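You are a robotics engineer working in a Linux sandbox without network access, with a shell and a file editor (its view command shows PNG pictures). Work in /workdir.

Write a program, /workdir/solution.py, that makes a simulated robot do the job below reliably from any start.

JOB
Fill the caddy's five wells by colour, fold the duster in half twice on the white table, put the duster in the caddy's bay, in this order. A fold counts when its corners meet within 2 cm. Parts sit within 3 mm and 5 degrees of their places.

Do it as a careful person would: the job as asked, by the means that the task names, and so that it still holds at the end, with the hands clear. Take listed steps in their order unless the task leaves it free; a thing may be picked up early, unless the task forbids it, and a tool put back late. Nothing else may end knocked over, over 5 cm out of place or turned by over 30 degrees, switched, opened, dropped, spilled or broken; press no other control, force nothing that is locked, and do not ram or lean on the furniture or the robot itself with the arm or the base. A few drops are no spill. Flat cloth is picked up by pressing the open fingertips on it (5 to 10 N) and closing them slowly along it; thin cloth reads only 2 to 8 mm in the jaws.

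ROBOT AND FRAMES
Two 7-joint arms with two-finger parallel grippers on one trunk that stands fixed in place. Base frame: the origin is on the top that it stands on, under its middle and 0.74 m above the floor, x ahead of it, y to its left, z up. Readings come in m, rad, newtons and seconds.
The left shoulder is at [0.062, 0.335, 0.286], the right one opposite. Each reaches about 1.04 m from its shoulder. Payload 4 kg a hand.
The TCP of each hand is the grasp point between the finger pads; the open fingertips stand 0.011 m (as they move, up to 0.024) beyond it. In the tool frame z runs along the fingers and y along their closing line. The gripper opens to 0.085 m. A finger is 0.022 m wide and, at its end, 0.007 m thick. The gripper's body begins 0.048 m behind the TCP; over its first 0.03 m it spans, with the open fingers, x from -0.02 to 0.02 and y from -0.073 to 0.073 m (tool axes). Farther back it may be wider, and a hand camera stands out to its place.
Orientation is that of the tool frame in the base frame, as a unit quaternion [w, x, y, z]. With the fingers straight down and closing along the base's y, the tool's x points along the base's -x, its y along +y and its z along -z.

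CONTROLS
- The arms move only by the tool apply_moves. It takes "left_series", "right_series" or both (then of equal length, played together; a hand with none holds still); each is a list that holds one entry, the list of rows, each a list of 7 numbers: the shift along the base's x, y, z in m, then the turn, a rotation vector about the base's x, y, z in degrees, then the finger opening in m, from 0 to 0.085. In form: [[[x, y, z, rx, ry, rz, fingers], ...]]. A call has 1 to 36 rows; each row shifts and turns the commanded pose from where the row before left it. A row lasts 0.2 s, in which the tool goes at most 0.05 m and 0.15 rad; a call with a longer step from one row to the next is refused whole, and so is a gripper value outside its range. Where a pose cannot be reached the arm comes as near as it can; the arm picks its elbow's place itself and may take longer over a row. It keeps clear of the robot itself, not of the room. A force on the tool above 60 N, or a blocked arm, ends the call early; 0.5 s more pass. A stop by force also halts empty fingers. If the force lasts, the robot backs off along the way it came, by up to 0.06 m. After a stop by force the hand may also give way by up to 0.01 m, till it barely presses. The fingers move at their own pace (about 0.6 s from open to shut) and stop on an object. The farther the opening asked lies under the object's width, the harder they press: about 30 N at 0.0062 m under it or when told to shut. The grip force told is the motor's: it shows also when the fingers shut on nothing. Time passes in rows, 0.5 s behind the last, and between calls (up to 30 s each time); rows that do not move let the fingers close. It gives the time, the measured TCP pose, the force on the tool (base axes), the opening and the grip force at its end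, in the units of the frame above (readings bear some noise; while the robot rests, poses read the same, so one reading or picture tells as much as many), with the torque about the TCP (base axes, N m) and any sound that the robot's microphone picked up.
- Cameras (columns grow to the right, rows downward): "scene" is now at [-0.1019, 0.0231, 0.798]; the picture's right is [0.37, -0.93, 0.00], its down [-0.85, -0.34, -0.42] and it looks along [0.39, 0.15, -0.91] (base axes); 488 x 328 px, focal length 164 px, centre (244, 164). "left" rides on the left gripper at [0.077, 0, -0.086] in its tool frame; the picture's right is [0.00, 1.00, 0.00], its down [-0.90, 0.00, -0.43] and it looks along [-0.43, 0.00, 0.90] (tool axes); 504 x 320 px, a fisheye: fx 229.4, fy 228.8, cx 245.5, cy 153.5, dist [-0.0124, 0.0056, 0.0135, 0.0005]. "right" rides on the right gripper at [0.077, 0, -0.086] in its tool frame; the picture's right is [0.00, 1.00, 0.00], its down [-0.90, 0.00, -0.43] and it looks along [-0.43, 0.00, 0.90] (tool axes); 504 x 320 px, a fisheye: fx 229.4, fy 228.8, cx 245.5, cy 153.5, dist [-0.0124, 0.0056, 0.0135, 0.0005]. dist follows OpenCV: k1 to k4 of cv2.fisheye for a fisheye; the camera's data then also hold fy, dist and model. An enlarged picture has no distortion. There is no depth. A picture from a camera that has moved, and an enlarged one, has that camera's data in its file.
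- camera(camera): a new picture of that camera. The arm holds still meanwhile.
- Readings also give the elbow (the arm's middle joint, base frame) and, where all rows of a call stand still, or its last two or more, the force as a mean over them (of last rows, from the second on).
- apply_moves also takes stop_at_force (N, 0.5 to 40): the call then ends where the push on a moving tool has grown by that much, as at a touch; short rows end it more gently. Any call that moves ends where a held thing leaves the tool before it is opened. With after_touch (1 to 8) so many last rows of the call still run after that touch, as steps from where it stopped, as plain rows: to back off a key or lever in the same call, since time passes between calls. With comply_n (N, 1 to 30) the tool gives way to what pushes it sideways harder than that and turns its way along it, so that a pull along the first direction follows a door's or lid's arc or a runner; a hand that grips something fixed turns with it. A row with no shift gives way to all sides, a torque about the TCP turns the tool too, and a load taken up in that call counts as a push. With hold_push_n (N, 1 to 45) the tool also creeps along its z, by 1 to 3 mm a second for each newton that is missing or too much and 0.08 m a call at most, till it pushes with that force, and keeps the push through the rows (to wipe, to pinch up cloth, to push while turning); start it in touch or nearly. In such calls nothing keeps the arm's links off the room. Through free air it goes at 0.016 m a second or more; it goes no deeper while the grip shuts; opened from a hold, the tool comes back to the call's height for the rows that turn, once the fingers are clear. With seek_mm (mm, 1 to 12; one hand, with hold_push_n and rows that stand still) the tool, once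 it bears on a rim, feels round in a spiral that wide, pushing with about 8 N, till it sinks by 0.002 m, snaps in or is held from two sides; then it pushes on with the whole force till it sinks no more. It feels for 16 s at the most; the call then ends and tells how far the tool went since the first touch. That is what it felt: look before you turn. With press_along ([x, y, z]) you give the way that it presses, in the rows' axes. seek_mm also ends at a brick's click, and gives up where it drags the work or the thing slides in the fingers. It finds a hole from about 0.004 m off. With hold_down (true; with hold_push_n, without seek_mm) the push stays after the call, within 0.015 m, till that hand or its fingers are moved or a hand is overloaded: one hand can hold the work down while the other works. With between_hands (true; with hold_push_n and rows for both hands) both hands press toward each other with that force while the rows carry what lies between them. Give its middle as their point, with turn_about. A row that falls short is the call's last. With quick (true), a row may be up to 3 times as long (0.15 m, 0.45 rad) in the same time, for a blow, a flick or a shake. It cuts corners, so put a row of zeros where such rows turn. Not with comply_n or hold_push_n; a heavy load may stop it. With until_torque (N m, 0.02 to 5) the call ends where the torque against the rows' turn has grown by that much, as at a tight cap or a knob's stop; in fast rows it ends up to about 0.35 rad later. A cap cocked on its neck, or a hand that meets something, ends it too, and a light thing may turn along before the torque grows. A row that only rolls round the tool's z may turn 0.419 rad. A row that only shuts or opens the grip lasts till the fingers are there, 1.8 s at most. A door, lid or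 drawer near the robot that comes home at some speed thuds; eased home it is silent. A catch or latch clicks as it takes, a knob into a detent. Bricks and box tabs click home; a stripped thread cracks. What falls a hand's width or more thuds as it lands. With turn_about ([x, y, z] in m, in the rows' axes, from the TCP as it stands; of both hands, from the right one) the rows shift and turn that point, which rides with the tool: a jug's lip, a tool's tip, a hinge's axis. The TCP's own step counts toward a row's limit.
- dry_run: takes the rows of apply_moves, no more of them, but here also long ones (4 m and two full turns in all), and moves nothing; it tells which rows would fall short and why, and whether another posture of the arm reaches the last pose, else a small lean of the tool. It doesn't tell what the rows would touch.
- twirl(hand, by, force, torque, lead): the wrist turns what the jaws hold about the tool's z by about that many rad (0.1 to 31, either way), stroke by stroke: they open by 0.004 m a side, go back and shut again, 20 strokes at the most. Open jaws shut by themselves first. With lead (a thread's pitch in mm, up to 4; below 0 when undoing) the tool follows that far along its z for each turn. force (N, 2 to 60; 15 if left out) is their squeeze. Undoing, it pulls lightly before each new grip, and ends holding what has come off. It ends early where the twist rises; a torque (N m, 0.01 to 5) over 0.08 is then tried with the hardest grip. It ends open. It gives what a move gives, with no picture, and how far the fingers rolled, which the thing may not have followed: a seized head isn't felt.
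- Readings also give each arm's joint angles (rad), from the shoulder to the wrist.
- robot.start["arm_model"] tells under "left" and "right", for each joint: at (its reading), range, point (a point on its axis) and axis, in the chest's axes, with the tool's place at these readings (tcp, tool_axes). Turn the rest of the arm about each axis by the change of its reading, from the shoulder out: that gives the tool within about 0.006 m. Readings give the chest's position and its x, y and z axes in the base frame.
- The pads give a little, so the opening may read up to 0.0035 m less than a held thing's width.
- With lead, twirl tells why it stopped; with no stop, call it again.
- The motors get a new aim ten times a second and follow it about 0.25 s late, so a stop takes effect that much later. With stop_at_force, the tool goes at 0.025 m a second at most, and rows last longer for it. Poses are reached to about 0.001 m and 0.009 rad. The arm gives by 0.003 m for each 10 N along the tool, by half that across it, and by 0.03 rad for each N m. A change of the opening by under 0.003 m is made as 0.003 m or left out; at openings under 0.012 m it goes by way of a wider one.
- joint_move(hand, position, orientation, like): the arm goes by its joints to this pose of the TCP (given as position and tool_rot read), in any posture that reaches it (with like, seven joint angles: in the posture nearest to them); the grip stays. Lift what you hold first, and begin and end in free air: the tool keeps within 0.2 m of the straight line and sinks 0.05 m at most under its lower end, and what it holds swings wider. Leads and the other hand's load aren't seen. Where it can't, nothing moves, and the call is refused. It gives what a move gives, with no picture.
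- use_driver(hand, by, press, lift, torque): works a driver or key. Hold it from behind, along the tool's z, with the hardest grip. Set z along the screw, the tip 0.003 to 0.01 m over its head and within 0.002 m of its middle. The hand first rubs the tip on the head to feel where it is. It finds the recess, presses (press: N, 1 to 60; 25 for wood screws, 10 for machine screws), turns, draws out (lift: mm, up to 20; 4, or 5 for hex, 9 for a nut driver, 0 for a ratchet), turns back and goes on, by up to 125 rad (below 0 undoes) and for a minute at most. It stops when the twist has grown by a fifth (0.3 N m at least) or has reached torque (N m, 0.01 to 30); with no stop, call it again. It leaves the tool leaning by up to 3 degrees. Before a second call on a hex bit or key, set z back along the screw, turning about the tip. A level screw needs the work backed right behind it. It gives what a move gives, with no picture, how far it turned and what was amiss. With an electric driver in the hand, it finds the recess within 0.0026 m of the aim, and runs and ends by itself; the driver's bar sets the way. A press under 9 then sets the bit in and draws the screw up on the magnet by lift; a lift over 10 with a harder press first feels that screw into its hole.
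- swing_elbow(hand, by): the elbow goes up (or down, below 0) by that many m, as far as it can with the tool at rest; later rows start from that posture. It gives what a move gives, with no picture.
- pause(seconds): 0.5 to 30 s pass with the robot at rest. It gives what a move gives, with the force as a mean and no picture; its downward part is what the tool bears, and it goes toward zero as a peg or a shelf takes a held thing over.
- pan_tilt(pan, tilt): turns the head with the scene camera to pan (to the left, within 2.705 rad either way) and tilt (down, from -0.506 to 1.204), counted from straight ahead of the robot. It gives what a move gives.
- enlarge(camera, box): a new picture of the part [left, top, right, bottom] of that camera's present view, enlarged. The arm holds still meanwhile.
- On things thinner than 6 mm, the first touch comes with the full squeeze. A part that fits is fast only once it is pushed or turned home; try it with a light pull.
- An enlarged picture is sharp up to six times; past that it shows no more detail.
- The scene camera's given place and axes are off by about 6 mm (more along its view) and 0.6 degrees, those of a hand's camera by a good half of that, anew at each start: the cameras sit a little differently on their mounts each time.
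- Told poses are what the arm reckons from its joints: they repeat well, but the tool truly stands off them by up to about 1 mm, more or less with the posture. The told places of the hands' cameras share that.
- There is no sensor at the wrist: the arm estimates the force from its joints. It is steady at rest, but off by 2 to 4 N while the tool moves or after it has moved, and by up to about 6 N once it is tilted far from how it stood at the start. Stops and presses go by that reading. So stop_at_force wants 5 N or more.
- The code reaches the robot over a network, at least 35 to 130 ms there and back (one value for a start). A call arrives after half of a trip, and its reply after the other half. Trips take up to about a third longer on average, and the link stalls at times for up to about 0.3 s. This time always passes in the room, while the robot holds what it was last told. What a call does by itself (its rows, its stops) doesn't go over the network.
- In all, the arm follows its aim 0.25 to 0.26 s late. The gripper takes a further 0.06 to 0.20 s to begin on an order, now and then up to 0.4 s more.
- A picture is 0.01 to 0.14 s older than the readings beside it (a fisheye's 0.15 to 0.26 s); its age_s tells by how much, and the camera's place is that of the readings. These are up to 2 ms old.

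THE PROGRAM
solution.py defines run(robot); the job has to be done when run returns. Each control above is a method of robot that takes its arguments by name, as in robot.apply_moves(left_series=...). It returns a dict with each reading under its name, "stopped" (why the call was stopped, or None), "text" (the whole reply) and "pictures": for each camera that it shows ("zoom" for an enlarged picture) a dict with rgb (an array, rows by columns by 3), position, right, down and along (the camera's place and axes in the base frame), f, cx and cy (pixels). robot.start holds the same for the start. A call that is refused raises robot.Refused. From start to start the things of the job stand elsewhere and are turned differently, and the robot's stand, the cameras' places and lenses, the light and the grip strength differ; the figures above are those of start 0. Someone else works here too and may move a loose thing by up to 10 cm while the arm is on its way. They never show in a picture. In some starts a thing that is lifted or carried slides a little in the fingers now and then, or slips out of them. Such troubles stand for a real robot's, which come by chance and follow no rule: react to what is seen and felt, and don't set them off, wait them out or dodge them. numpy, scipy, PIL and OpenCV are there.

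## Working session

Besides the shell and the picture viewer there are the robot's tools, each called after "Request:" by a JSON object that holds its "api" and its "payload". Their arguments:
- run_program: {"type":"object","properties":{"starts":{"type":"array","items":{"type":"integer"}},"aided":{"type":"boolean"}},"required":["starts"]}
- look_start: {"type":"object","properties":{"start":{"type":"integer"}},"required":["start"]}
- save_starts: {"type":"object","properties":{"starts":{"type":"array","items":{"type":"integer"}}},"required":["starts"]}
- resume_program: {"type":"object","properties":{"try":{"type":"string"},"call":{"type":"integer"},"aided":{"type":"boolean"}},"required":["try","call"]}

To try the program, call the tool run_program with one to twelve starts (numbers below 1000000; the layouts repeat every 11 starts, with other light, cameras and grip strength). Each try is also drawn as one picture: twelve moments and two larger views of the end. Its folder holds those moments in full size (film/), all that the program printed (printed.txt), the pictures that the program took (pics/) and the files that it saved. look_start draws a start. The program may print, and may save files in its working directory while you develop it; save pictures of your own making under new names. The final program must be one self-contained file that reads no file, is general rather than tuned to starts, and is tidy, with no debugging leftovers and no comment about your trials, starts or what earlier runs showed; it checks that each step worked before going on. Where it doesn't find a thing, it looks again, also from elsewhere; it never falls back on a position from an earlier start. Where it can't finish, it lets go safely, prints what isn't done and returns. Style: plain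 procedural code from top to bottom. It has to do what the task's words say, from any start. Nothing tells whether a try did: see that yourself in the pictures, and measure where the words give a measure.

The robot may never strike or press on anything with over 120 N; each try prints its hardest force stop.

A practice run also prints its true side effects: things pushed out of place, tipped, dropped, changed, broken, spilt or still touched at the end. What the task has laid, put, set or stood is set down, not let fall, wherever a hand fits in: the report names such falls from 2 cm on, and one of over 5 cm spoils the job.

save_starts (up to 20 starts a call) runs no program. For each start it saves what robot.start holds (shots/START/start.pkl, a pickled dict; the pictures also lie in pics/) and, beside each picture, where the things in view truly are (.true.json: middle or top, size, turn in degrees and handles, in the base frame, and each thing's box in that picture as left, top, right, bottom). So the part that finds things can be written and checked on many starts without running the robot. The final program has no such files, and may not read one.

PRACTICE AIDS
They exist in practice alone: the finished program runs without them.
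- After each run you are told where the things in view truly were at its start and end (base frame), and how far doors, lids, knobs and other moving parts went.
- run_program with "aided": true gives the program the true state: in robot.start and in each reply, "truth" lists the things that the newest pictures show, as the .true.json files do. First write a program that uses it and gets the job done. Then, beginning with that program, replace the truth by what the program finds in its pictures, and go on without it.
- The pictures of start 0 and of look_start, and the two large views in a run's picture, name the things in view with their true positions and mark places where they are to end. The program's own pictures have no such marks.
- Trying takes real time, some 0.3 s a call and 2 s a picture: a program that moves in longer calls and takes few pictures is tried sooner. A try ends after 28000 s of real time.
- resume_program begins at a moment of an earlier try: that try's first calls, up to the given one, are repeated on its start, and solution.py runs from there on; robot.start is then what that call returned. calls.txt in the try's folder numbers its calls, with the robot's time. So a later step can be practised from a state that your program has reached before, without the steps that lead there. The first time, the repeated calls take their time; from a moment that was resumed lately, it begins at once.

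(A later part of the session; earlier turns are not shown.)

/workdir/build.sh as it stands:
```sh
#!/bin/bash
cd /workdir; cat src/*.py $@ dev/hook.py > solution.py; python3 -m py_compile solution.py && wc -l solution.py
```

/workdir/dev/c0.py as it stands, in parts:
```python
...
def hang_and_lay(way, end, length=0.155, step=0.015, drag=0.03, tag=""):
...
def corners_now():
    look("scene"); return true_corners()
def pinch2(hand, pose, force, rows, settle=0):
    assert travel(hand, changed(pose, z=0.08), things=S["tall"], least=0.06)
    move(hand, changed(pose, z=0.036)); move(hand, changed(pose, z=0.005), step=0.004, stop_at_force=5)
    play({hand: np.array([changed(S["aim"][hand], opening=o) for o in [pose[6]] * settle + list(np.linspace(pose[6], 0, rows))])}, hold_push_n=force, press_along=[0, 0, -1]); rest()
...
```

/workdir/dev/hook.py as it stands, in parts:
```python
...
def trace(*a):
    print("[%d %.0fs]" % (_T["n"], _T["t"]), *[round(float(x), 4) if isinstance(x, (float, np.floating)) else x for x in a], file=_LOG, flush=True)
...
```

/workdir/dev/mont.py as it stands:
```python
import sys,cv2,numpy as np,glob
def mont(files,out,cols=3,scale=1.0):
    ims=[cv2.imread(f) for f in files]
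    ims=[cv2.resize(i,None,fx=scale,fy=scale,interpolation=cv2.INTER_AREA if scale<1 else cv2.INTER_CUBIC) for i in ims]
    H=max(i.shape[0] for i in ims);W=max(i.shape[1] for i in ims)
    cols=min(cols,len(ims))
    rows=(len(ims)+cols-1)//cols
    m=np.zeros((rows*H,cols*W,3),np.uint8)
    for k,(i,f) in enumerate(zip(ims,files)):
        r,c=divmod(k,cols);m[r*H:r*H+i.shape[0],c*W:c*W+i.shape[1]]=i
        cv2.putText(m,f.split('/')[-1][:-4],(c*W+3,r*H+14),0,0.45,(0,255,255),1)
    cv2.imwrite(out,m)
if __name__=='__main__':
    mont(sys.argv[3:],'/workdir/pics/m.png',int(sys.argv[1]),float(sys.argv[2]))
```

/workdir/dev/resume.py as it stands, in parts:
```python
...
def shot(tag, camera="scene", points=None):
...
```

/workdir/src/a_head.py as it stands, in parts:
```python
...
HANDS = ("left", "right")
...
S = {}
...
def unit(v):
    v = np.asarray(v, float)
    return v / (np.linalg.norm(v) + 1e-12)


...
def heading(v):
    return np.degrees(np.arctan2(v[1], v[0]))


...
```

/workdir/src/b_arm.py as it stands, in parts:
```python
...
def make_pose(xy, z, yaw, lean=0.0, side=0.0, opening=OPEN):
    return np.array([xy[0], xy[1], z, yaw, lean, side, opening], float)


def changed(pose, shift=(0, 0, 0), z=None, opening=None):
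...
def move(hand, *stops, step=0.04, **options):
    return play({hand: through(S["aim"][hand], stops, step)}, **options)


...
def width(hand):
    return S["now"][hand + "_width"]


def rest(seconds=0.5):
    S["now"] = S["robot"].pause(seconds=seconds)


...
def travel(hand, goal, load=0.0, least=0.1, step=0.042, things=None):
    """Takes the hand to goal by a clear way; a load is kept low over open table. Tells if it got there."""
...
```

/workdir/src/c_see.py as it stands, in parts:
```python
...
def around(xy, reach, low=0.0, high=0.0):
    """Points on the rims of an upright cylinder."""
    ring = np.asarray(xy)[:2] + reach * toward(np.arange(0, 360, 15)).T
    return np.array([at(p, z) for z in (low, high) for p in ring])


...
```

```bash
cd /workdir && cat src/f_wells.py
```

```text
# ---------------------------------------------------------------- filling the wells

# Leans of the tool at which a part can be stood on the table, and those that only let it be moved.
STANDING_LEANS = (35, 45, 20, 0, -20, -35, -55, -65, -75)
LYING_LEANS = (90, 75, 60, 105, 120, -90, -105, -120)
HOVER = 0.13  # at this height the fingertips pass over every part


def over_well(part, lean, z):
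    """The pose over the part's well: the jaws close across the row, the wrist is on its empty end."""
    row = S["wells"]["blue"] - S["wells"]["purple"]
    return wound(S["near"], make_pose(S["wells"][part["colour"]], z, heading(row), lean, opening=0.0))


def lean_for(part):
    """The least lean at which the arm gets down to the part's well with room to spare."""
    for lean in (12, 18, 24, 30, 35, 40):
        poses = [over_well(part, lean, z) for z in (part["grip"], 0.12)]
        if posture(S["near"], poses)[2].min() > 0.06:
            return lean
    raise Stuck(f"the {part['colour']} well is out of reach")


def tilt_toward(axis, yaw):
    return np.degrees(np.arctan2(axis[:2] @ toward(yaw), axis[2]))


def grip_pose(hand, part, foot, axis, yaw, lean):
    """The pose that grips the part; on a fallen one, the fingertips stay just off the ground."""
    place = foot + axis * part["grip"]
    if not upright(axis):
        tips = 0.0235 * np.cos(np.radians(lean)) + 0.011 * abs(np.sin(np.radians(lean)))
        place = place - 0.01 * axis + at(toward(yaw) * 0.01 * np.sin(np.radians(lean)), tips + 0.003 - part["radius"])
    opening = 2 * part["radius"] + (0.024 if upright(axis) else 0.016)
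    return wound(hand, make_pose(place, place[2], yaw, lean, opening=opening))


def grips(hand, part, foot, axis, leans):
    """Poses that grip the part so that it is upright at one of the tool's leans, the clearest first."""
    outward = heading(foot[:2] - S["shoulder"][hand][:2])
    yaws = outward + np.arange(-150, 151, 15) if upright(axis) else heading(axis) + np.array([0, 180])
    things = obstacles(but=part["colour"], duster=False)
    ways = []
    for yaw, (rank, lean) in itertools.product(yaws, enumerate(leans)):
        lean += tilt_toward(axis, yaw)
        if -58 < lean < 41:
            pose = grip_pose(hand, part, foot, axis, yaw, lean)
            path = np.array([changed(pose, (0, 0, dz)) for dz in (0, 0.04, 0.08, 0.11)])
            if posture(hand, path)[2].min() > 0.03:
                gap = min(gap_to_things(path, things), gap_to_robot(hand, path).min())
                turning = abs(pose[3] - S["aim"][hand][3]) + abs(wrap(yaw - outward)) + 25 * rank
                if gap > 0.002 and gap_to_table(path) > 0.008:
                    ways.append((min(gap, gap_to_things(path, S["heap"]) + 0.01, 0.03) - turning * 2e-5, pose))
    return [pose for _, pose in sorted(ways, key=lambda way: -way[0])]


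def holds(hand, part):
    return -0.005 < width(hand) - 2 * part["radius"] < 0.003


def held_at(hand, pose=None):
    """Foot and axis of the part in the jaws, as the hand stands or would stand at pose."""
    pose = measured(hand) if pose is None else pose
    return pose[:3] + axes_of(pose) @ S["held"][0], axes_of(pose) @ S["held"][1]


def look_closely(hand, part):
    """Measures the part anew from where the hand stands; tells how far it is off, or None if it's gone."""
    colour = part["colour"]
    foot, axis = S["loose"][colour]
    middle = foot + axis * middle_of(part)
    pic = look(hand, around(middle, 0.045 if upright(axis) else 0.06, 0, part["height"]))
    if upright(axis):
        score, foot, axis = find_part(pic, part, foot, 0.05)
    else:
        tilt = np.degrees(np.arccos(axis[2]))
        u, score = climb(lambda u: overlap(pic, part, *placed(part, at(u, middle[2]), u[2], tilt)),
                         [*middle[:2], heading(axis)], [0.003, 0.003, 4])
        foot, axis = placed(part, at(u, middle[2]), u[2], tilt)
    trace("close", colour, score, foot, axis)
    if score > 0.62:
        S["loose"][colour] = foot, axis
        return np.linalg.norm(foot + axis * middle_of(part) - middle)
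    score, foot, axis = find_part(look(hand), part, middle, 0.25)
    trace("wide", colour, score, foot, axis)
    if score > 0.35:
        S["loose"][colour] = foot, axis
    else:
        S["ruled out"].append(middle[:2])
        del S["loose"][colour]
    return None


def take(hand, part, poses):
    """Looks at the part from close by and grips it in one of the poses; tells whether the jaws hold it."""
    colour = part["colour"]
    was_upright = upright(S["loose"][colour][1])
    pose = next((pose for pose in poses[:4] if travel(hand, changed(pose, z=HOVER), least=HOVER)), None)
    if pose is None:
        return False
    rest()
    note_parts(look(hand), pose, 0.25, but=colour)
    off = look_closely(hand, part)
    if off is None or off > 0.025 or upright(S["loose"][colour][1]) != was_upright:
        return False
    foot, axis = S["loose"][colour]
    yaw = pose[3] if was_upright else pose[3] + wrap(2 * (heading(axis) - pose[3])) / 2
    pose = grip_pose(hand, part, foot, axis, yaw, pose[4])
    above = changed(pose, z=HOVER)
    if gap_to_things(np.linspace(above, pose, 5), obstacles(but=colour, duster=False)) < 0:
        return False
    S["aim"][hand] = measured(hand)
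    down = move(hand, above, changed(pose, z=part["height"] + 0.03)) and move(hand, pose, pose, stop_at_force=12)
    rest()
    if down and was_upright:
        pic = look(hand, around(foot, 0.03, 0, part["height"]))
        xy, score = climb(lambda u: overlap(pic, part, at(u, foot[2]), UP), foot[:2], [0.002, 0.002])
        trace("between", score, xy - foot[:2])
        down = score > 0.5 and np.linalg.norm(xy - foot[:2]) < 0.005
    if down:
        move(hand, changed(pose, opening=2 * part["radius"] + 0.004), changed(pose, opening=0.0))
        rest()
    trace("grip", down, width(hand), measured(hand)[:3] - pose[:3])
    if not (down and holds(hand, part)):
        grip(hand, pose[6])
        move(hand, changed(S["aim"][hand], z=above[2]))
        return False
    axes = measured_axes(hand)
    S["held"] = axes.T @ (foot - S["now"][hand + "_position"]) * [1, 0, 1], unit(axes.T @ axis * [1, 0, 1])
    del S["loose"][colour]
    S["ruled out"].clear()
    return True


def lowest_hang(part):
    """How far under the TCP the part's foot may slide before the jaws lose it."""
    return max(top for top, radius, _, _ in part["shape"] if radius > 850 * part["radius"]) / 1000 + 0.005


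def lost(hand, part):
    """Tells whether the part has left the jaws, and if so looks where it has come to rest."""
    if holds(hand, part):
        return False
    trace("slipped", part["colour"], measured(hand))
    now = S["aim"][hand]
    move(hand, changed(now, opening=0.06), changed(now, z=max(now[2], 0.16), opening=0.06))
    rest(1.5)
    note_parts(look(hand), now, 0.3)
    return True


def refit_held(hand, part):
    """Measures how the part has slid and turned in the jaws; tells whether it still sits well."""
    foot, axis = held_at(hand)
    now, axes = measured(hand), measured_axes(hand)
    pic = look(hand, np.concatenate([around(p, 0.03, p[2], p[2]) for p in (foot - 0.04 * axis, foot + part["height"] * axis)]))

    def moved(u):
        turn = Rotation.from_rotvec(axes[:, 1] * np.radians(u[1])).as_matrix()
        return now[:3] + turn @ (foot - axis * u[0] - now[:3]), turn @ axis

    def match(u):
        return overlap(pic, part, *moved(u)) - 0.002 * abs(u[1])

    start = max(itertools.product(np.arange(0, 0.045, 0.005), range(-30, 31, 10)), key=match)
    u, score = climb(match, start, [0.002, 3])
    trace("held", u, score, match([0, 0]))
    slid_only = abs(u[1]) < 4
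    foot, axis = moved([u[0], 0] if slid_only else u)
    S["held"] = axes.T @ (foot - now[:3]), axes.T @ axis
    return slid_only and u[0] < 0.016


def carry(hand, part, goal):
    """Takes the part in the jaws to goal, low and slowly; tells whether it is still there."""
    hang, now = lowest_hang(part), S["aim"][hand]
    move(hand, changed(now, z=max(now[2] + 0.02, hang + 0.012)), step=0.02)
    for _ in range(2):
        if holds(hand, part) and travel(hand, goal, load=hang, least=hang + 0.012, step=0.025):
            break
    rest()
    if lost(hand, part):
        return False
    if np.abs(S["aim"][hand] - goal)[:3].max() > 0.02:
        raise Stuck(f"there is no clear way for the {part['name']}")
    return True


def draw_from_wall(part):
    """Rolls a part that lies against a wall of the caddy away from it, between open fingers just over the wall."""
    hand = S["near"]
    foot, axis = S["loose"][part["colour"]]
    middle, inward = foot + axis * middle_of(part), toward(heading(axis) + 90)
    inward = inward * np.sign(inward @ (bay_frame()[0] - middle[:2])) * (1 if ground(middle) else -1)
    for lean, turn in itertools.product((0, 15, -15, 30, -30), (0, 180)):
        pose = grip_pose(hand, part, foot, axis, heading(axis) + turn, lean)
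        pose[2] += WELL_TOP - ground(middle) - 0.0015
        path = np.array([changed(pose, z=HOVER), pose, changed(pose, inward * 0.05)])
        if fits(hand, path, S["tall"]) and travel(hand, path[0], least=HOVER):
            if move(hand, changed(pose, (0, 0, 0.02))) and move(hand, pose, stop_at_force=8):
                move(hand, path[2], step=0.004, stop_at_force=15)
            rest(1.0)
            move(hand, changed(S["aim"][hand], z=HOVER))
            return True
    return False


def release(hand, part):
    grip(hand, 2 * part["radius"] + 0.014)
    move(hand, changed(S["aim"][hand], z=max(S["aim"][hand][2], part["height"] + 0.05)))


def free_spots(near):
    """Places on the open table, the roomiest and nearest first."""
    spots = np.array(list(itertools.product(np.arange(0.16, S["edge"] - 0.1, 0.04), np.arange(-0.24, 0.25, 0.04))))
    things = obstacles()
    room = (np.linalg.norm(spots[:, None] - things[:, :2], axis=2) - things[:, 2]).min(1)
    cost = np.linalg.norm(spots - near[:2], axis=1) - 5 * np.minimum(room, 0.08)
    return [spots[k] for k in np.argsort(cost) if room[k] > 0.035]


def choose_grip(part, foot, axis):
    """The hand and poses that bring the part furthest: to its well, else upright, else to another place."""
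    hands = (S["near"], other(S["near"]))
    options = [("well", hands[0], [lean_for(part)])] if upright(axis) else []
    options += [(aim, hand, leans) for aim, leans in (("stand", STANDING_LEANS), ("lay", LYING_LEANS)) for hand in hands]
    for aim, hand, leans in options:
        poses = grips(hand, part, foot, axis, leans)
        if poses:
            return aim, hand, poses
    return None, None, []


def set_aside(hand, part, stand):
    """Sets the part in the jaws down on the open table, upright or flat, where it is better to take."""
    now = measured(hand)
    tilt = tilt_toward(held_at(hand)[1], now[3])
    lean = now[4] - tilt + (0 if stand else 90 * np.sign(tilt))
    things = obstacles()
    for spot, turn in itertools.product(free_spots(now), sorted(range(-150, 151, 30), key=abs)):
        pose = wound(hand, make_pose(spot, 0, heading(spot - S["shoulder"][hand][:2]) + turn, lean, opening=0.0))
        foot, axis = held_at(hand, pose)
        pose[:3] += at(spot, 0 if stand else part["radius"]) - foot
        foot, axis = held_at(hand, pose)
        path = np.array([changed(pose, (0, 0, dz), opening=0.06) for dz in (0, 0.05, 0.1)])
        next_leans = [lean_for(part)] if stand else STANDING_LEANS
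        if fits(hand, path, things) and gap_to_table(path) > 0.008 and grips(S["near"], part, foot, axis, next_leans):
            break
    else:
        raise Stuck(f"there is no room to set the {part['name']} down")
    if carry(hand, part, changed(pose, z=max(pose[2] + 0.03, lowest_hang(part) + 0.015))):
        refit_held(hand, part)
        pose[4] -= np.clip(tilt_toward(held_at(hand)[1], pose[3]), -25, 25) if stand else 0
        foot, axis = held_at(hand, pose)
        pose[2] += (0 if stand else part["radius"]) - foot[2]
        foot, axis = held_at(hand, pose)
        move(hand, changed(pose, z=max(pose[2] + 0.012, S["aim"][hand][2])), changed(pose, (0, 0, 0.012)), step=0.02)
        move(hand, changed(pose, (0, 0, -0.01)), step=0.003, stop_at_force=6)
        release(hand, part)
        S["loose"][part["colour"]] = foot, axis


def seated(pic, part):
    """Whether the picture shows the part standing on its well's floor."""
    wall = part["radius"] * 1000 + 4.5
    sunk = dict(part, shape=((18, wall, wall, LABEL),) + tuple(row for row in part["shape"] if row[0] > 18))
    well = S["wells"][part["colour"]]
    down, perched = (overlap(pic, sunk, at(well, z), UP) for z in (WELL_FLOOR, WELL_FLOOR + 0.012))
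    trace("seated", down, perched)
    return down > max(perched, 0.55)


def follow_well(part):
    """Measures the part's well from over it and moves the others with it; tells whether it was where expected."""
    hand, well = S["near"], S["wells"][part["colour"]]
    xy, score = find_well(look(hand, around(well, 0.035, 0, WELL_TOP)), part, well, 0.012)
    trace("well", score, xy, xy - well)
    if score > 0.25:
        S["wells"] = {colour: place + xy - well for colour, place in S["wells"].items()}
        return True
    move(hand, changed(S["aim"][hand], z=0.22), step=0.025)
    rest()
    refind_wells(look(hand))
    return False


def put_in_well(part):
    """Carries the part in the jaws to its well and sets it in."""
    hand, colour = S["near"], part["colour"]
    lean = measured(hand)[4] - tilt_toward(held_at(hand)[1], measured(hand)[3])
    for _ in range(3):
        if not carry(hand, part, over_well(part, lean, lowest_hang(part) + WELL_TOP + 0.025)):
            return
        ready = follow_well(part)
        if ready:
            break
    if not (refit_held(hand, part) and ready):
        set_aside(hand, part, True)
        return
    well = S["wells"][colour]
    S["aim"][hand] = measured(hand)
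    above = changed(S["aim"][hand], at(well, WELL_TOP + 0.012) - held_at(hand)[0])
    move(hand, above, above, step=0.02)
    if lost(hand, part):
        return
    for _ in range(3):
        off = well - held_at(hand)[0][:2]
        trace("above", off)
        if np.linalg.norm(off) < 0.0004:
            break
        move(hand, changed(S["aim"][hand], (*off * 0.8, -0.002)))
    move(hand, changed(S["aim"][hand], (0, 0, WELL_FLOOR - held_at(hand)[0][2])), step=0.003, stop_at_force=7)
    trace("down", held_at(hand)[0] - at(well, 0), S["now"]["stopped"], S["now"][hand + "_force"])
    for search in ({}, {"seek_mm": 4}):
        if held_at(hand)[0][2] > 0.014 and holds(hand, part):
            play({hand: np.array([S["aim"][hand]] * 3)}, hold_push_n=8, press_along=[0, 0, -1], **search)
            trace("push", search, held_at(hand)[0] - at(well, 0), S["now"]["text"][-200:])
    if held_at(hand)[0][2] > 0.017 and holds(hand, part):
        set_aside(hand, part, True)
        return
    well = held_at(hand)[0][:2]
    release(hand, part)
    rest()
    S["wells"][colour] = well
    if seated(look(hand, around(well, 0.04, 0, part["height"] + 0.02)), part):
        S["filled"].add(colour)
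    else:
        S["loose"][colour] = placed(part, at(well, 0.04), 0, 30)


def fill_wells():
    for part in PARTS:
        colour = part["colour"]
        for _ in range(10):
            if colour not in S["loose"]:
                survey([part])
            if colour not in S["loose"]:
                S["ruled out"].clear()
                continue
            if not upright(S["loose"][colour][1]) and not study_fallen(part):
                del S["loose"][colour]
                continue
            aim, hand, poses = choose_grip(part, *S["loose"][colour])
            trace("plan", colour, aim, hand)
            if aim is None:
                if not draw_from_wall(part):
                    raise Stuck(f"the {part['name']} can't be gripped where it is")
                continue
            park(other(hand))
            if take(hand, part, poses):
                if aim == "well":
                    put_in_well(part)
                else:
                    set_aside(hand, part, aim == "stand")
            if colour in S["filled"]:
                survey([])
                break
        else:
            raise Stuck(f"the {part['name']} did not get into its well")
```

```bash
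cd /workdir && ls runs | tr '\n' ' '; ls runs/023_start4; for r in 020 021 022 023 024 025 026; do echo "== $r"; cut -c1-170 runs/${r}_start4/log.txt | grep -v "^ " | head -24; done
```

```text
002_start1 003_start2 004_start0 005_start1 006_start0 006_start10 006_start2 006_start4 006_start8 006_start9 007_start0 007_start2 007_start5 008_start2 008_start8 008_start9 009_start0 009_start1 009_start2 009_start3 009_start5 009_start8 010_start10 010_start2 010_start4 010_start6 010_start7 010_start8 010_start9 011_start7 012_start4 013_start4 014_start4 015_start4 016_start4 017_start4 018_start4 019_start4 020_start4 021_start4 022_start4 023_start4 024_start4 025_start4 026_start4 027_start4 028_start4 029_start4 030_start4 031_start4 calls.txt
end.pkl
film
film.png
log.txt
pics
printed.txt
s01.pk
s01_a.png
s02.pk
s02_b.png
s03.pk
s03_c.png
s04.pk
s04_up2.png
s05.pk
s05_down2.png
s06.pk
s06_flat2.png
solution.py
truth.jsonl
== 020
[312 524s] restored /workdir/runs/019_start4/end.pkl
[313 524s] shot 1 start [[0.28, -0.027, 0.002], [0.278, -0.015, 0.001], [0.269, -0.03, 0.001], [0.288, -0.016, 0.004]] 0.26 0.027
[318 534s] pinch left [ 0.3578  0.0934  0.03   -2.9     0.      0.      0.04  ] 0.0261 0.0286 0.0028
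[321 539s] shot 2 up [[0.311, 0.009, 0.001], [0.31, 0.045, 0.001], [0.29, 0.026, 0.054], [0.344, 0.028, 0.04]] 0.1 0.189
[321 539s] 0.0024
[321 539s] [0.3262 0.5743] [[ 0.0015  1.    ]
[324 543s] shot 3 before [[0.279, 0.336, 0.001], [0.281, 0.372, 0.001], [0.26, 0.342, 0.054], [0.313, 0.351, 0.041]] 0.1 0.189
[327 551s] shot 4 down [[0.289, 0.445, 0.041], [0.274, 0.455, 0.028], [0.255, 0.508, 0.006], [0.305, 0.494, 0.014]] 0.29 0.041
[333 558s] shot 5 bay [[0.289, 0.446, 0.043], [0.275, 0.455, 0.028], [0.254, 0.505, 0.005], [0.304, 0.493, 0.012]] 0.29 0.043
[335 559s] [[0.289 0.446 0.043]
[335 559s] END wall 276.7556 cpu 0.6765
== 021
[312 524s] restored /workdir/runs/019_start4/end.pkl
[316 529s] shot 1 start [[0.28, -0.027, 0.002], [0.278, -0.015, 0.001], [0.269, -0.03, 0.001], [0.288, -0.016, 0.004]] 0.26 0.027
[321 537s] pinch left [ 0.3587  0.1114  0.03   -2.9     0.      0.      0.045 ] 0.0254 0.0291 0.0072
[322 537s] shot 2 pinched [[0.285, -0.02, 0.002], [0.282, -0.008, 0.001], [0.277, -0.018, 0.001], [0.294, -0.007, 0.004]] 0.23 0.027
[325 541s] shot 3 up [[0.303, 0.051, 0.021], [0.305, 0.056, 0.024], [0.3, 0.028, 0.033], [0.308, 0.049, 0.039]] 0.08 0.193
[325 541s] 0.0044
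[325 541s] [0.3262 0.5743] [[ 0.0015  1.    ]
[330 553s] shot 4 down [[0.257, 0.495, 0.008], [0.254, 0.496, 0.005], [0.257, 0.501, 0.023], [0.266, 0.508, 0.014]] 0.24 0.034
[336 561s] shot 5 bay [[0.257, 0.496, 0.008], [0.254, 0.497, 0.005], [0.256, 0.501, 0.023], [0.266, 0.509, 0.013]] 0.25 0.031
[338 562s] [[0.257 0.496 0.008]
[338 562s] END wall 73.3974 cpu 0.557
== 022
[7 477s] pinch right [ 0.2982  0.0947  0.03   -3.9951  0.      0.      0.04  ] 0.0254 0.0276 0.008
[9 480s] RESULT 0.09 0.022 7 0.04 0.0024
[11 483s] unpinch right 0.0278 0.0247 0.04 [0.2, 1.1, 4.6]
[17 491s] pinch right [ 0.294   0.0349  0.03   -3.9951  0.      0.      0.04  ] 0.0251 0.0263 0.0116
[19 493s] RESULT 0.03 0.022 12 0.04 0.0028
[21 496s] unpinch right 0.0273 0.0247 0.04 [0.5, 1.0, 3.9]
[27 504s] pinch right [ 0.2899 -0.025   0.03   -3.9951  0.      0.      0.04  ] 0.0248 0.0263 0.0044
[29 506s] RESULT -0.03 0.022 22 0.04 0.0024
[31 512s] unpinch right 0.0268 0.0247 0.0404 [-0.4, 1.4, 4.1]
[37 524s] pinch right [ 0.2717 -0.0838  0.03   -3.9951  0.      0.      0.04  ] 0.0258 0.027 0.0028
[39 526s] RESULT -0.09 0.008 7 0.04 0.0028
[41 531s] unpinch right 0.0272 0.0251 0.0408 [-0.1, 1.5, 3.1]
[47 544s] pinch right [ 0.2822  0.0658  0.03   -3.9951  0.      0.      0.04  ] 0.0252 0.0264 0.004
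[49 546s] RESULT 0.06 0.008 12 0.04 0.0028
[51 551s] unpinch right 0.027 0.0251 0.04 [-0.1, 0.2, 3.2]
[57 565s] pinch right [ 0.2878 -0.0549  0.03   -3.9951  0.      0.      0.07  ] 0.0185 0.0263 0.0036
[59 568s] RESULT -0.06 0.022 7 0.07 0.0032
[61 572s] unpinch right 0.0265 0.0189 0.07 [1.0, 0.4, -0.1]
[67 586s] pinch right [ 0.3511  0.0911  0.03   -3.9951  0.      0.      0.04  ] 0.0252 0.0264 0.0024
[69 588s] RESULT 0.09 0.075 7 0.04 0.0024
[71 592s] unpinch right 0.0268 0.0244 0.0408 [-0.8, -0.2, 3.1]
[77 601s] pinch right [ 0.3462  0.0212  0.03   -3.9951  0.      0.      0.04  ] 0.0245 0.0261 0.0084
[79 603s] RESULT 0.02 0.075 20 0.04 0.0048
[81 608s] unpinch right 0.0269 0.0247 0.0404 [1.0, 1.2, 3.5]
== 023
[4 469s] empty 0.0
[9 479s] pinch left [ 0.4127 -0.0035  0.03   -3.9951 12.      0.      0.05  ] 0.0245 0.0269 0.0036
[10 480s] 0.0036
[11 480s] shot 1 a [[0.3, 0.166, 0.001], [0.299, 0.16, 0.003], [0.275, -0.15, 0.001], [0.288, -0.132, 0.001]] 0.49 0.019
[14 482s] shot 2 b [[0.3, 0.166, 0.001], [0.299, 0.16, 0.003], [0.275, -0.15, 0.001], [0.288, -0.132, 0.001]] 0.48 0.025
[14 482s] [0.27   0.0065] [0.287 0.005]
[19 500s] pinch right [  0.3089   0.0035   0.03   176.0049  12.       0.       0.05  ] 0.0247 0.0277 0.0072
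[20 500s] 0.0072
[21 500s] shot 3 c [[0.278, 0.144, 0.001], [0.278, 0.132, 0.004], [0.252, -0.119, 0.002], [0.275, -0.114, 0.001]] 0.43 0.03
[24 505s] shot 4 up2 [[0.268, 0.008, 0.023], [0.272, 0.014, 0.04], [0.255, -0.013, 0.042], [0.28, 0.0, 0.035]] 0.07 0.193
[24 505s] [([-0.4, 0.2, -0.2], 0.0036), ([-0.2, 0.2, -1.5], 0.004)]
[27 513s] shot 5 down2 [[0.248, -0.033, 0.002], [0.247, -0.011, 0.001], [0.239, -0.016, 0.016], [0.258, -0.025, 0.012]] 0.23 0.032
[34 531s] shot 6 flat2 [[0.248, -0.033, 0.001], [0.247, -0.01, 0.001], [0.239, -0.016, 0.015], [0.257, -0.024, 0.012]] 0.26 0.026
[35 532s] END wall 202.9833 cpu 0.7708
== 024
[2 467s] END wall 2.5733 cpu 0.4534
== 025
[8 478s] scoop left 0.0248 0.0264 0.0048
[9 478s] shot 1 a [[0.289, 0.154, 0.001], [0.285, 0.155, 0.003], [0.254, -0.133, 0.001], [0.271, -0.117, 0.001]] 0.48 0.025
[12 480s] shot 2 a2 [[0.288, 0.155, 0.028], [0.284, 0.157, 0.03], [0.254, -0.127, 0.001], [0.27, -0.111, 0.001]] 0.48 0.044
[12 480s] 0.0048
[19 490s] shot 3 after [[0.277, 0.173, 0.001], [0.282, 0.172, 0.004], [0.254, -0.127, 0.001], [0.27, -0.112, 0.001]] 0.5 0.016
[25 501s] scoop right 0.0259 0.0266 0.0036
[26 501s] shot 4 b [[0.269, 0.17, 0.001], [0.273, 0.168, 0.003], [0.247, -0.116, 0.001], [0.266, -0.103, 0.001]] 0.47 0.019
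[29 504s] shot 5 b2 [[0.268, 0.17, 0.001], [0.273, 0.167, 0.003], [0.244, -0.11, 0.001], [0.264, -0.1, 0.001]] 0.46 0.042
[29 504s] 0.0036
[36 516s] shot 6 after [[0.269, 0.17, 0.001], [0.273, 0.169, 0.003], [0.247, -0.119, 0.001], [0.265, -0.106, 0.001]] 0.49 0.015
[36 516s] END wall 62.6849 cpu 0.6747
== 026
[8 484s] scoop right 0.0256 0.0262 0.0028
[11 486s] shot 1 lifted [[0.279, 0.169, 0.001], [0.264, 0.147, 0.002], [0.23, -0.114, 0.001], [0.27, -0.131, 0.001]] 0.48 0.05
[17 496s] shot 2 tent [[0.279, 0.169, 0.001], [0.263, 0.148, 0.002], [0.231, -0.116, 0.001], [0.27, -0.131, 0.001]] 0.49 0.023
[22 506s] shot 3 open [[0.279, 0.169, 0.001], [0.263, 0.148, 0.002], [0.231, -0.116, 0.001], [0.27, -0.131, 0.001]] 0.49 0.02
[25 515s] shot 4 shut [[0.278, 0.167, 0.001], [0.245, 0.128, 0.001], [0.23, -0.117, 0.001], [0.27, -0.131, 0.001]] 0.49 0.021
[25 515s] 0.002
[30 530s] pinch left [ 0.3919 -0.0016  0.03   -6.9112 15.      0.      0.04  ] 0.0265 0.0278 0.0036
[31 531s] 0.0036
[34 536s] shot 5 up2 [[0.359, 0.063, 0.001], [0.246, 0.012, 0.044], [0.274, 0.006, 0.009], [0.357, -0.036, 0.011]] 0.12 0.183
[34 536s] [([-1.1, -0.4, -0.3], 0.002), ([0.0, 0.7, -0.2], 0.002)]
[37 543s] shot 6 down2 [[0.364, 0.002, 0.001], [0.218, 0.0, 0.001], [0.246, -0.043, 0.001], [0.395, -0.08, 0.01]] 0.33 0.047
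[44 561s] shot 7 flat2 [[0.364, 0.002, 0.001], [0.217, 0.0, 0.001], [0.243, -0.044, 0.001], [0.394, -0.082, 0.01]] 0.36 0.035
[45 562s] END wall 271.9308 cpu 0.8746
```

```bash
cd /workdir && for r in 027 028 029; do echo "== $r"; cut -c1-190 runs/${r}_start4/log.txt | grep -v "^ " | head -24; sed -n '/^def experiment/,/practice only/p' runs/${r}_start4/solution.py; done; python3 dev/mont.py 3 0.7 runs/023_start4/s0[1-6]*.png
```

```text
== 027
[12 484s] shot 1 hem [[0.288, 0.167, 0.001], [0.286, 0.16, 0.004], [0.266, -0.15, 0.001], [0.282, -0.133, 0.001]] 0.51 0.013
[12 484s] profile 0.0055 [19 26 35 41 46 48 48 49 49 49 50 54 61 67 71 72 72 71 72 73 75 75 76 76 75 75 75 76 77 78 78 78 77 76 76 78 78 78 78 77]
[17 491s] pinch right [  0.2818   0.0057   0.03   176.0049  20.       0.       0.045 ] 0.0263 0.0285 0.0032
[19 492s] shot 2 shut [[0.277, 0.154, 0.001], [0.274, 0.142, 0.003], [0.247, -0.126, 0.001], [0.267, -0.114, 0.001]] 0.48 0.022
[19 492s] 0.0032
[24 508s] pinch left [ 0.4216 -0.0041  0.03   -3.9951 10.      0.      0.045 ] 0.0247 0.0269 0.0044
[25 509s] 0.0044
[26 509s] shot 3 shut [[0.295, 0.157, 0.001], [0.29, 0.145, 0.004], [0.26, -0.128, 0.001], [0.277, -0.114, 0.001]] 0.46 0.025
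[29 514s] shot 4 up2 [[0.324, 0.029, 0.001], [0.276, 0.026, 0.04], [0.276, 0.007, 0.032], [0.336, 0.001, 0.006]] 0.09 0.189
[29 514s] [([0.3, -0.6, -2.3], 0.0044), ([-1.0, 1.2, -0.7], 0.0024)]
[32 521s] shot 5 down2 [[0.323, -0.03, 0.001], [0.258, -0.008, 0.001], [0.257, -0.015, 0.002], [0.327, -0.05, 0.006]] 0.26 0.034
[39 538s] shot 6 flat2 [[0.323, -0.03, 0.001], [0.258, -0.007, 0.001], [0.257, -0.015, 0.001], [0.327, -0.05, 0.006]] 0.29 0.03
[40 539s] END wall 144.4881 cpu 0.705
def experiment():
    look("scene"); c = true_corners()[:, :2]
    e = unit(c[1] - c[2]); n = np.array([e[1], -e[0]]); m = (c[1] + c[2]) / 2
    nudge("right", m + 0.05 * n, 0.011 * n, heading(n))
    pose = make_pose(m, 0.08, heading(n) + 180, 20, opening=0.045)
    travel("right", pose, things=S["tall"]); rest(); pic = shot("hem", "right", around(m, 0.06)); edge = hem_profile(pic, m, e, n)
    pinch_at("right", changed(pose, n * (edge + 0.004 + 0.0023), z=0.03)); rest(); jaws("shut", "right"); trace(width("right"))
    pinch_at("left", make_pose(m + 0.152 * n, 0.03, heading(n), 10, opening=0.045)); rest(); trace(width("left")); jaws("shut", "left")
    S["holding"] = HANDS
    hang_and_lay(e, m + 0.076 * n + 0.1 * e, tag="2", length=0.15)


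# ---- practice only
== 028
[12 491s] RESULT 0.045 3 16 pair [0.003 0.006] drawn top/bottom [0.0438 0.0161] lifted [0.0404 0.    ] width 0.0024 0.0024
[13 491s] shot 1 lifted [[0.276, 0.161, 0.001], [0.255, 0.125, 0.001], [0.228, -0.105, 0.001], [0.271, -0.127, 0.001]] 0.47 0.067
[16 495s] unpinch right 0.0279 0.0219 0.06 [-0.1, -0.3, 2.0]
[45 554s] RESULT 0.045 15 16 pair [0.018 0.052] drawn top/bottom [0.0351 0.0288] lifted [ 0.0171 -0.0078] width 0.0028 0.0028
[46 554s] shot 2 lifted [[0.287, 0.17, 0.001], [0.26, 0.092, 0.002], [0.292, -0.155, 0.001], [0.289, -0.086, 0.001]] 0.48 0.06
[49 559s] unpinch right 0.0263 0.0217 0.0604 [0.3, -1.2, 3.1]
[78 603s] RESULT 0.045 7 16 pair [0.025 0.053] drawn top/bottom [ 0.0155 -0.019 ] lifted [-0.0045 -0.003 ] width 0.002 0.002
[79 603s] shot 3 lifted [[0.302, 0.207, 0.001], [0.275, 0.117, 0.016], [0.353, -0.041, 0.001], [0.299, 0.001, 0.001]] 0.33 0.061
[82 608s] unpinch right 0.028 0.0221 0.0608 [0.2, 0.0, 1.2]
[92 619s] END wall 304.8179 cpu 1.072
def experiment():
    for k, (opening, force, rows, inset, dy) in enumerate([(0.045, 3, 16, 0.025, 0), (0.045, 15, 16, 0.025, 0), (0.045, 7, 16, 0.025, 0.008), (0.07, 7, 20, 0.025, 0), (0.07, 3, 5, 0.025, 0.008), (0.07, 15, 5, 0.025, 0), (0.045, 1.5, 10, 0.025, 0)]):
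        if k: refresh()
        c = corners_now()[:, :2]; e = unit(c[1] - c[2]); n = np.array([e[1], -e[0]]); m = (c[1] + c[2]) / 2
        pinch2("right", make_pose(m + inset * n + dy * e, 0.03, heading(n), 0, opening=opening), force, rows, 5)
        w = width("right"); c1 = corners_now()[:, :2]
        move("right", changed(S["aim"]["right"], (0, 0, 0.05)), step=0.015); rest(); c2 = corners_now()[:, :2]
        span = lambda c: np.array([np.linalg.norm(c[1] - c[2]), np.linalg.norm(c[0] - c[3])])
        trace("RESULT", opening, force, rows, "pair", c[0] - c[1], "drawn top/bottom", span(c) - span(c1), "lifted", span(c1) - span(c2), "width", w, width("right"))
        shot("lifted", "scene", around(m + 0.05 * n, 0.12))
        move("right", changed(S["aim"]["right"], (0, 0, -0.045))); unpinch("right", opening + 0.015, 5); up("right")


# ---- practice only
== 029
[8 478s] scoop right 0.0263 0.0254 0.0072
[9 478s] shot 1 shut [[0.281, 0.165, 0.001], [0.279, 0.157, 0.003], [0.257, -0.142, 0.001], [0.275, -0.129, 0.001]] 0.48 0.019
[11 480s] 0.0072
[12 480s] shot 2 tilted [[0.281, 0.162, 0.001], [0.279, 0.154, 0.003], [0.261, -0.143, 0.001], [0.279, -0.129, 0.001]] 0.48 0.023
[17 491s] pinch left [ 0.4196 -0.004   0.03   -3.9951 10.      0.      0.045 ] 0.0248 0.0269 0.0044
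[18 492s] 0.0044
[19 492s] shot 3 shut [[0.301, 0.161, 0.001], [0.299, 0.153, 0.003], [0.28, -0.149, 0.001], [0.294, -0.132, 0.001]] 0.46 0.023
[22 496s] shot 4 up2 [[0.269, 0.007, 0.036], [0.269, 0.018, 0.048], [0.251, -0.059, 0.085], [0.266, -0.046, 0.092]] 0.11 0.19
[22 496s] [([-0.8, 1.0, 0.4], 0.004), ([0.0, 0.9, -0.7], 0.0072)]
[25 503s] shot 5 down2 [[0.252, -0.011, 0.002], [0.256, 0.006, 0.001], [0.25, -0.015, 0.013], [0.259, 0.001, 0.006]] 0.25 0.029
[32 517s] shot 6 flat2 [[0.244, -0.008, 0.001], [0.249, 0.009, 0.001], [0.24, -0.012, 0.012], [0.251, 0.006, 0.004]] 0.26 0.029
[33 518s] END wall 107.15 cpu 0.7146
def experiment():
    c = corners_now()[:, :2]
    e = unit(c[1] - c[2]); n = np.array([e[1], -e[0]]); m = (c[1] + c[2]) / 2
    scoop("right", m - 0.012 * e - 0.006 * n, n, heading(e), 0.045, 0.8, side=-9); jaws("shut", "right")
    p = S["aim"]["right"]; q = changed(p, (0, 0, 0.008)); q[5] = -22
    move("right", q); rest(); trace(width("right")); jaws("tilted", "right")
    pinch_at("left", make_pose(m + 0.15 * n, 0.03, heading(n), 10, opening=0.045)); rest(); trace(width("left")); jaws("shut", "left")
    S["holding"] = HANDS
    hang_and_lay(e, m + 0.076 * n + 0.1 * e, tag="2", length=0.155)


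# ---- practice only
```

View /workdir/pics/m.png

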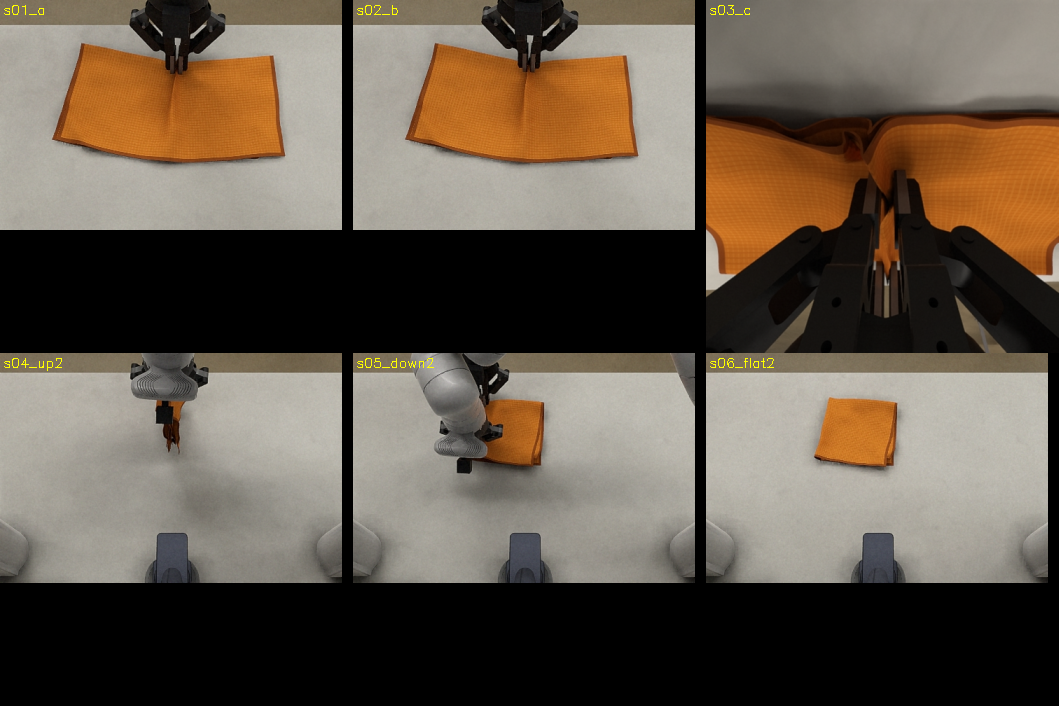

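```bash
cd /workdir && cat dev/states.txt && cat >> dev/c0.py <<'EOF'
def spans():
    c = corners_now()[:, :2]; return np.array([np.linalg.norm(c[1] - c[2]), np.linalg.norm(c[0] - c[3])])
def ridge_fold(openA, liftA, insetB, openB, forceB=7, rowsB=5):
    c = corners_now()[:, :2]; s0 = spans()
    e = unit(c[1] - c[2]); n = np.array([e[1], -e[0]]); m = (c[1] + c[2]) / 2
    pinch2("left", make_pose(m + 0.15 * n, 0.03, heading(n), 12, opening=openA), 7, 8); trace("A", width("left"), s0 - spans())
    if liftA: move("left", changed(S["aim"]["left"], (0, 0, liftA)), step=0.01); rest(); trace("lifted", s0 - spans())
    shot("a", "scene", around(m + 0.07 * n, 0.17)); c = corners_now()[:, :2]
    pinch2("right", make_pose((c[1] + c[2]) / 2 + n * ((m - (c[1] + c[2]) / 2) @ n + insetB), 0.03, heading(n) + 180, 12, opening=openB), forceB, rowsB); trace("B", width("right"), s0 - spans())
    shot("b", "right", around(m + 0.05 * n, 0.08))
    S["holding"] = HANDS
    hang_and_lay(e, m + 0.09 * n + 0.1 * e, tag="2", length=0.15)
EOF
cat > dev/c1.py <<'EOF'
def experiment():
    ridge_fold(0.06, 0.0, 0.05, 0.04)
EOF
./build.sh dev/resume.py dev/c0.py dev/c1.py
```

```text
adopt 019_start4
1560 solution.py
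```

Request:
{"api": "resume_program", "payload": {"try": "019_start4", "call": 285, "aided": true}}

```text
start 4: the program ran to its end; ended at 533 s after 34 calls; force stops 0; side effects: none; picture: runs/032_start4/film.png
truly, at the start (base frame, m): glue stick middle [0.225, -0.04, 0.046], turned -166.0 degrees; oil bottle middle [0.364, 0.069, 0.044], turned -101.0 degrees; nozzle tube middle [0.066, -0.2, 0.031], turned 100.0 degrees; paste bottle middle [0.392, -0.232, 0.035], turned -137.0 degrees; grease pot middle [0.186, 0.043, 0.025], turned 23.0 degrees; duster middle [0.295, 0.25, 0.021], its own corners [[0.33, 0.265, 0.001], [0.254, 0.355, 0.001], [0.351, 0.279, 0.001], [0.233, 0.133, 0.001]], 24% lying open; white table top [0.14, 0.25, 0.0], turned -90.0 degrees; caddy's bay top [0.323, 0.575, 0.004], turned -90.0 degrees; care caddy middle [0.29, 0.575, 0.011], turned 90.0 degrees
truly, at the end (base frame, m): glue stick middle [0.189, 0.484, 0.05], turned -10.0 degrees; oil bottle middle [0.189, 0.527, 0.048], turned -32.0 degrees; nozzle tube middle [0.189, 0.569, 0.035], turned 159.0 degrees; paste bottle middle [0.188, 0.609, 0.039], turned -48.0 degrees; grease pot middle [0.188, 0.655, 0.029], turned 134.0 degrees; duster middle [0.344, 0.038, 0.006], its own corners [[0.308, -0.071, 0.001], [0.276, -0.038, 0.001], [0.262, -0.024, 0.001], [0.301, -0.03, 0.004]], 28% lying open; white table top [0.14, 0.25, 0.0], turned -90.0 degrees; caddy's bay top [0.325, 0.573, 0.004], turned -90.0 degrees; care caddy middle [0.293, 0.573, 0.011], turned 90.0 degrees
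```

```bash
cd /workdir && r=$(ls -d runs/* | tail -1); cut -c1-190 $r/log.txt; python3 dev/mont.py 3 0.7 $r/s0*.png
```

```text
[10 483s] A 0.008 [0.0072 0.0066]
[11 483s] shot 1 a [[0.308, 0.167, 0.001], [0.309, 0.16, 0.003], [0.278, -0.147, 0.001], [0.29, -0.13, 0.001]] 0.47 0.019
[19 502s] B 0.0032 [0.0479 0.0374]
[20 502s] shot 2 b [[0.296, 0.158, 0.001], [0.298, 0.148, 0.003], [0.259, -0.117, 0.001], [0.276, -0.108, 0.001]] 0.44 0.024
[23 506s] shot 3 up2 [[0.299, 0.028, 0.001], [0.281, 0.028, 0.031], [0.274, 0.001, 0.041], [0.302, 0.006, 0.04]] 0.08 0.188
[23 506s] [([-0.8, -0.1, 0.0], 0.0032), ([-0.2, -0.1, -0.9], 0.0028)]
[26 513s] shot 4 down2 [[0.302, -0.062, 0.001], [0.272, -0.027, 0.001], [0.258, -0.011, 0.002], [0.297, -0.02, 0.004]] 0.25 0.028
[33 532s] shot 5 flat2 [[0.308, -0.071, 0.001], [0.276, -0.038, 0.001], [0.262, -0.024, 0.001], [0.301, -0.03, 0.004]] 0.28 0.034
[34 533s] END wall 141.0117 cpu 0.8524
```

View /workdir/pics/m.png

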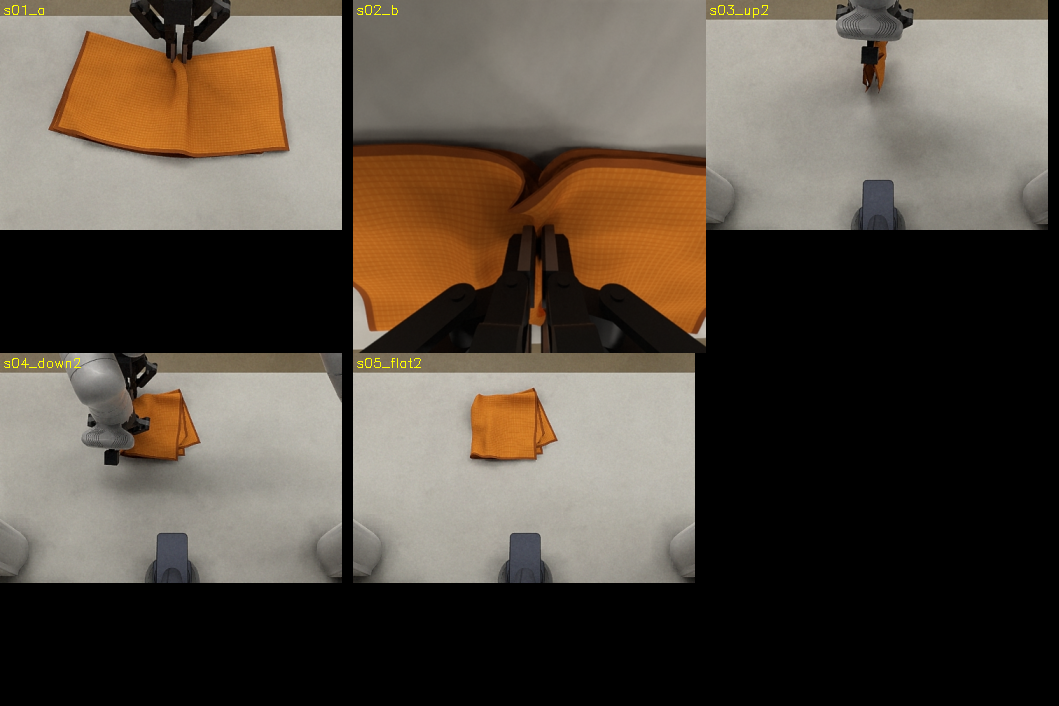

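```bash
cd /workdir && cat > dev/c1.py <<'EOF'
def experiment():
    c = corners_now()[:, :2]; s0 = spans()
    e = unit(c[1] - c[2]); n = np.array([e[1], -e[0]]); m = (c[1] + c[2]) / 2
    pinch2("left", make_pose(m + 0.15 * n, 0.03, heading(n), 10, opening=0.045), 7, 5); trace("A", width("left"), s0 - spans())
    travel("right", make_pose(m - 0.0 * n - 0.1 * e, 0.13, heading(n) - 120, 25, opening=0.085), things=S["tall"])
    p = S["aim"]["left"].copy()
    for h, back, lean in ((0.035, 0, 10), (0.07, 0.0, 10), (0.07, 0.0, 35), (0.105, -0.01, 35), (0.105, 0.03, 35)):
        q = changed(p, (*(back * n), h)); q[4] = lean
        move("left", q, step=0.01); rest(); trace("lifted", s0 - spans())
        shot("a", "scene", around(m + 0.07 * n, 0.17, 0, 0.05)); shot("b", "right", around(m + 0.08 * n, 0.11, 0, 0.1))
EOF
./build.sh dev/resume.py dev/c0.py dev/c1.py
```

```text
1568 solution.py
```

Request:
{"api": "resume_program", "payload": {"try": "019_start4", "call": 285, "aided": true}}

```text
start 4: the program ran to its end; ended at 498 s after 36 calls; force stops 0; side effects: ck cloth is still touched; picture: runs/033_start4/film.png
truly, at the start (base frame, m): glue stick middle [0.225, -0.04, 0.046], turned -166.0 degrees; oil bottle middle [0.364, 0.069, 0.044], turned -101.0 degrees; nozzle tube middle [0.066, -0.2, 0.031], turned 100.0 degrees; paste bottle middle [0.392, -0.232, 0.035], turned -137.0 degrees; grease pot middle [0.186, 0.043, 0.025], turned 23.0 degrees; duster middle [0.295, 0.25, 0.021], its own corners [[0.33, 0.265, 0.001], [0.254, 0.355, 0.001], [0.351, 0.279, 0.001], [0.233, 0.133, 0.001]], 24% lying open; white table top [0.14, 0.25, 0.0], turned -90.0 degrees; caddy's bay top [0.323, 0.575, 0.004], turned -90.0 degrees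; care caddy middle [0.29, 0.575, 0.011], turned 90.0 degrees
truly, at the end (base frame, m): glue stick middle [0.189, 0.484, 0.05], turned -10.0 degrees; oil bottle middle [0.189, 0.527, 0.048], turned -32.0 degrees; nozzle tube middle [0.189, 0.569, 0.035], turned 159.0 degrees; paste bottle middle [0.188, 0.609, 0.039], turned -48.0 degrees; grease pot middle [0.188, 0.655, 0.029], turned 134.0 degrees; duster middle [0.392, -0.001, 0.036], its own corners [[0.334, 0.099, 0.001], [0.334, 0.091, 0.003], [0.322, -0.069, 0.001], [0.337, -0.057, 0.001]], 25% lying open; white table top [0.14, 0.25, 0.0], turned -90.0 degrees; caddy's bay top [0.325, 0.573, 0.004], turned -90.0 degrees
```

```bash
cd /workdir && r=$(ls -d runs/* | tail -1); cut -c1-190 $r/log.txt; python3 dev/mont.py 4 0.7 $r/s[01]*.png
```

```text
[10 483s] A 0.0044 [0.0048 0.0039]
[11 483s] DRY right hand would fall short: row 17 (row 17: joint 4, 7 at its end (1 is at the shoulder); short by 0.022 m and 0.0 rad; no clear posture reaches the last pose from here; it do
[14 486s] lifted [0.0128 0.0119]
[15 486s] shot 1 a [[0.303, 0.163, 0.001], [0.303, 0.156, 0.003], [0.279, -0.146, 0.001], [0.291, -0.129, 0.001]] 0.47 0.048
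[16 486s] shot 2 b [[0.303, 0.163, 0.001], [0.303, 0.156, 0.003], [0.279, -0.146, 0.001], [0.291, -0.129, 0.001]] 0.47 0.048
[19 489s] lifted [0.0419 0.0409]
[20 489s] shot 3 a [[0.316, 0.148, 0.001], [0.315, 0.141, 0.003], [0.293, -0.132, 0.001], [0.305, -0.115, 0.001]] 0.41 0.082
[21 489s] shot 4 b [[0.316, 0.148, 0.001], [0.315, 0.141, 0.003], [0.293, -0.132, 0.001], [0.305, -0.115, 0.001]] 0.41 0.082
[24 492s] lifted [0.049 0.047]
[25 492s] shot 5 a [[0.319, 0.145, 0.001], [0.318, 0.139, 0.003], [0.298, -0.127, 0.001], [0.31, -0.111, 0.001]] 0.39 0.091
[26 492s] shot 6 b [[0.319, 0.145, 0.001], [0.318, 0.139, 0.003], [0.298, -0.127, 0.001], [0.31, -0.111, 0.001]] 0.39 0.091
[29 494s] lifted [0.0992 0.097 ]
[30 494s] shot 7 a [[0.331, 0.122, 0.001], [0.329, 0.115, 0.003], [0.313, -0.101, 0.001], [0.324, -0.085, 0.001]] 0.28 0.125
[31 494s] shot 8 b [[0.331, 0.122, 0.001], [0.329, 0.115, 0.003], [0.313, -0.101, 0.001], [0.324, -0.085, 0.001]] 0.28 0.125
[34 497s] lifted [0.1553 0.1481]
[35 497s] shot 9 a [[0.334, 0.099, 0.001], [0.334, 0.091, 0.003], [0.322, -0.069, 0.001], [0.337, -0.057, 0.001]] 0.25 0.125
[36 497s] shot 10 b [[0.334, 0.099, 0.001], [0.334, 0.091, 0.003], [0.322, -0.069, 0.001], [0.337, -0.057, 0.001]] 0.25 0.125
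[36 497s] END wall 104.8662 cpu 1.7608
```

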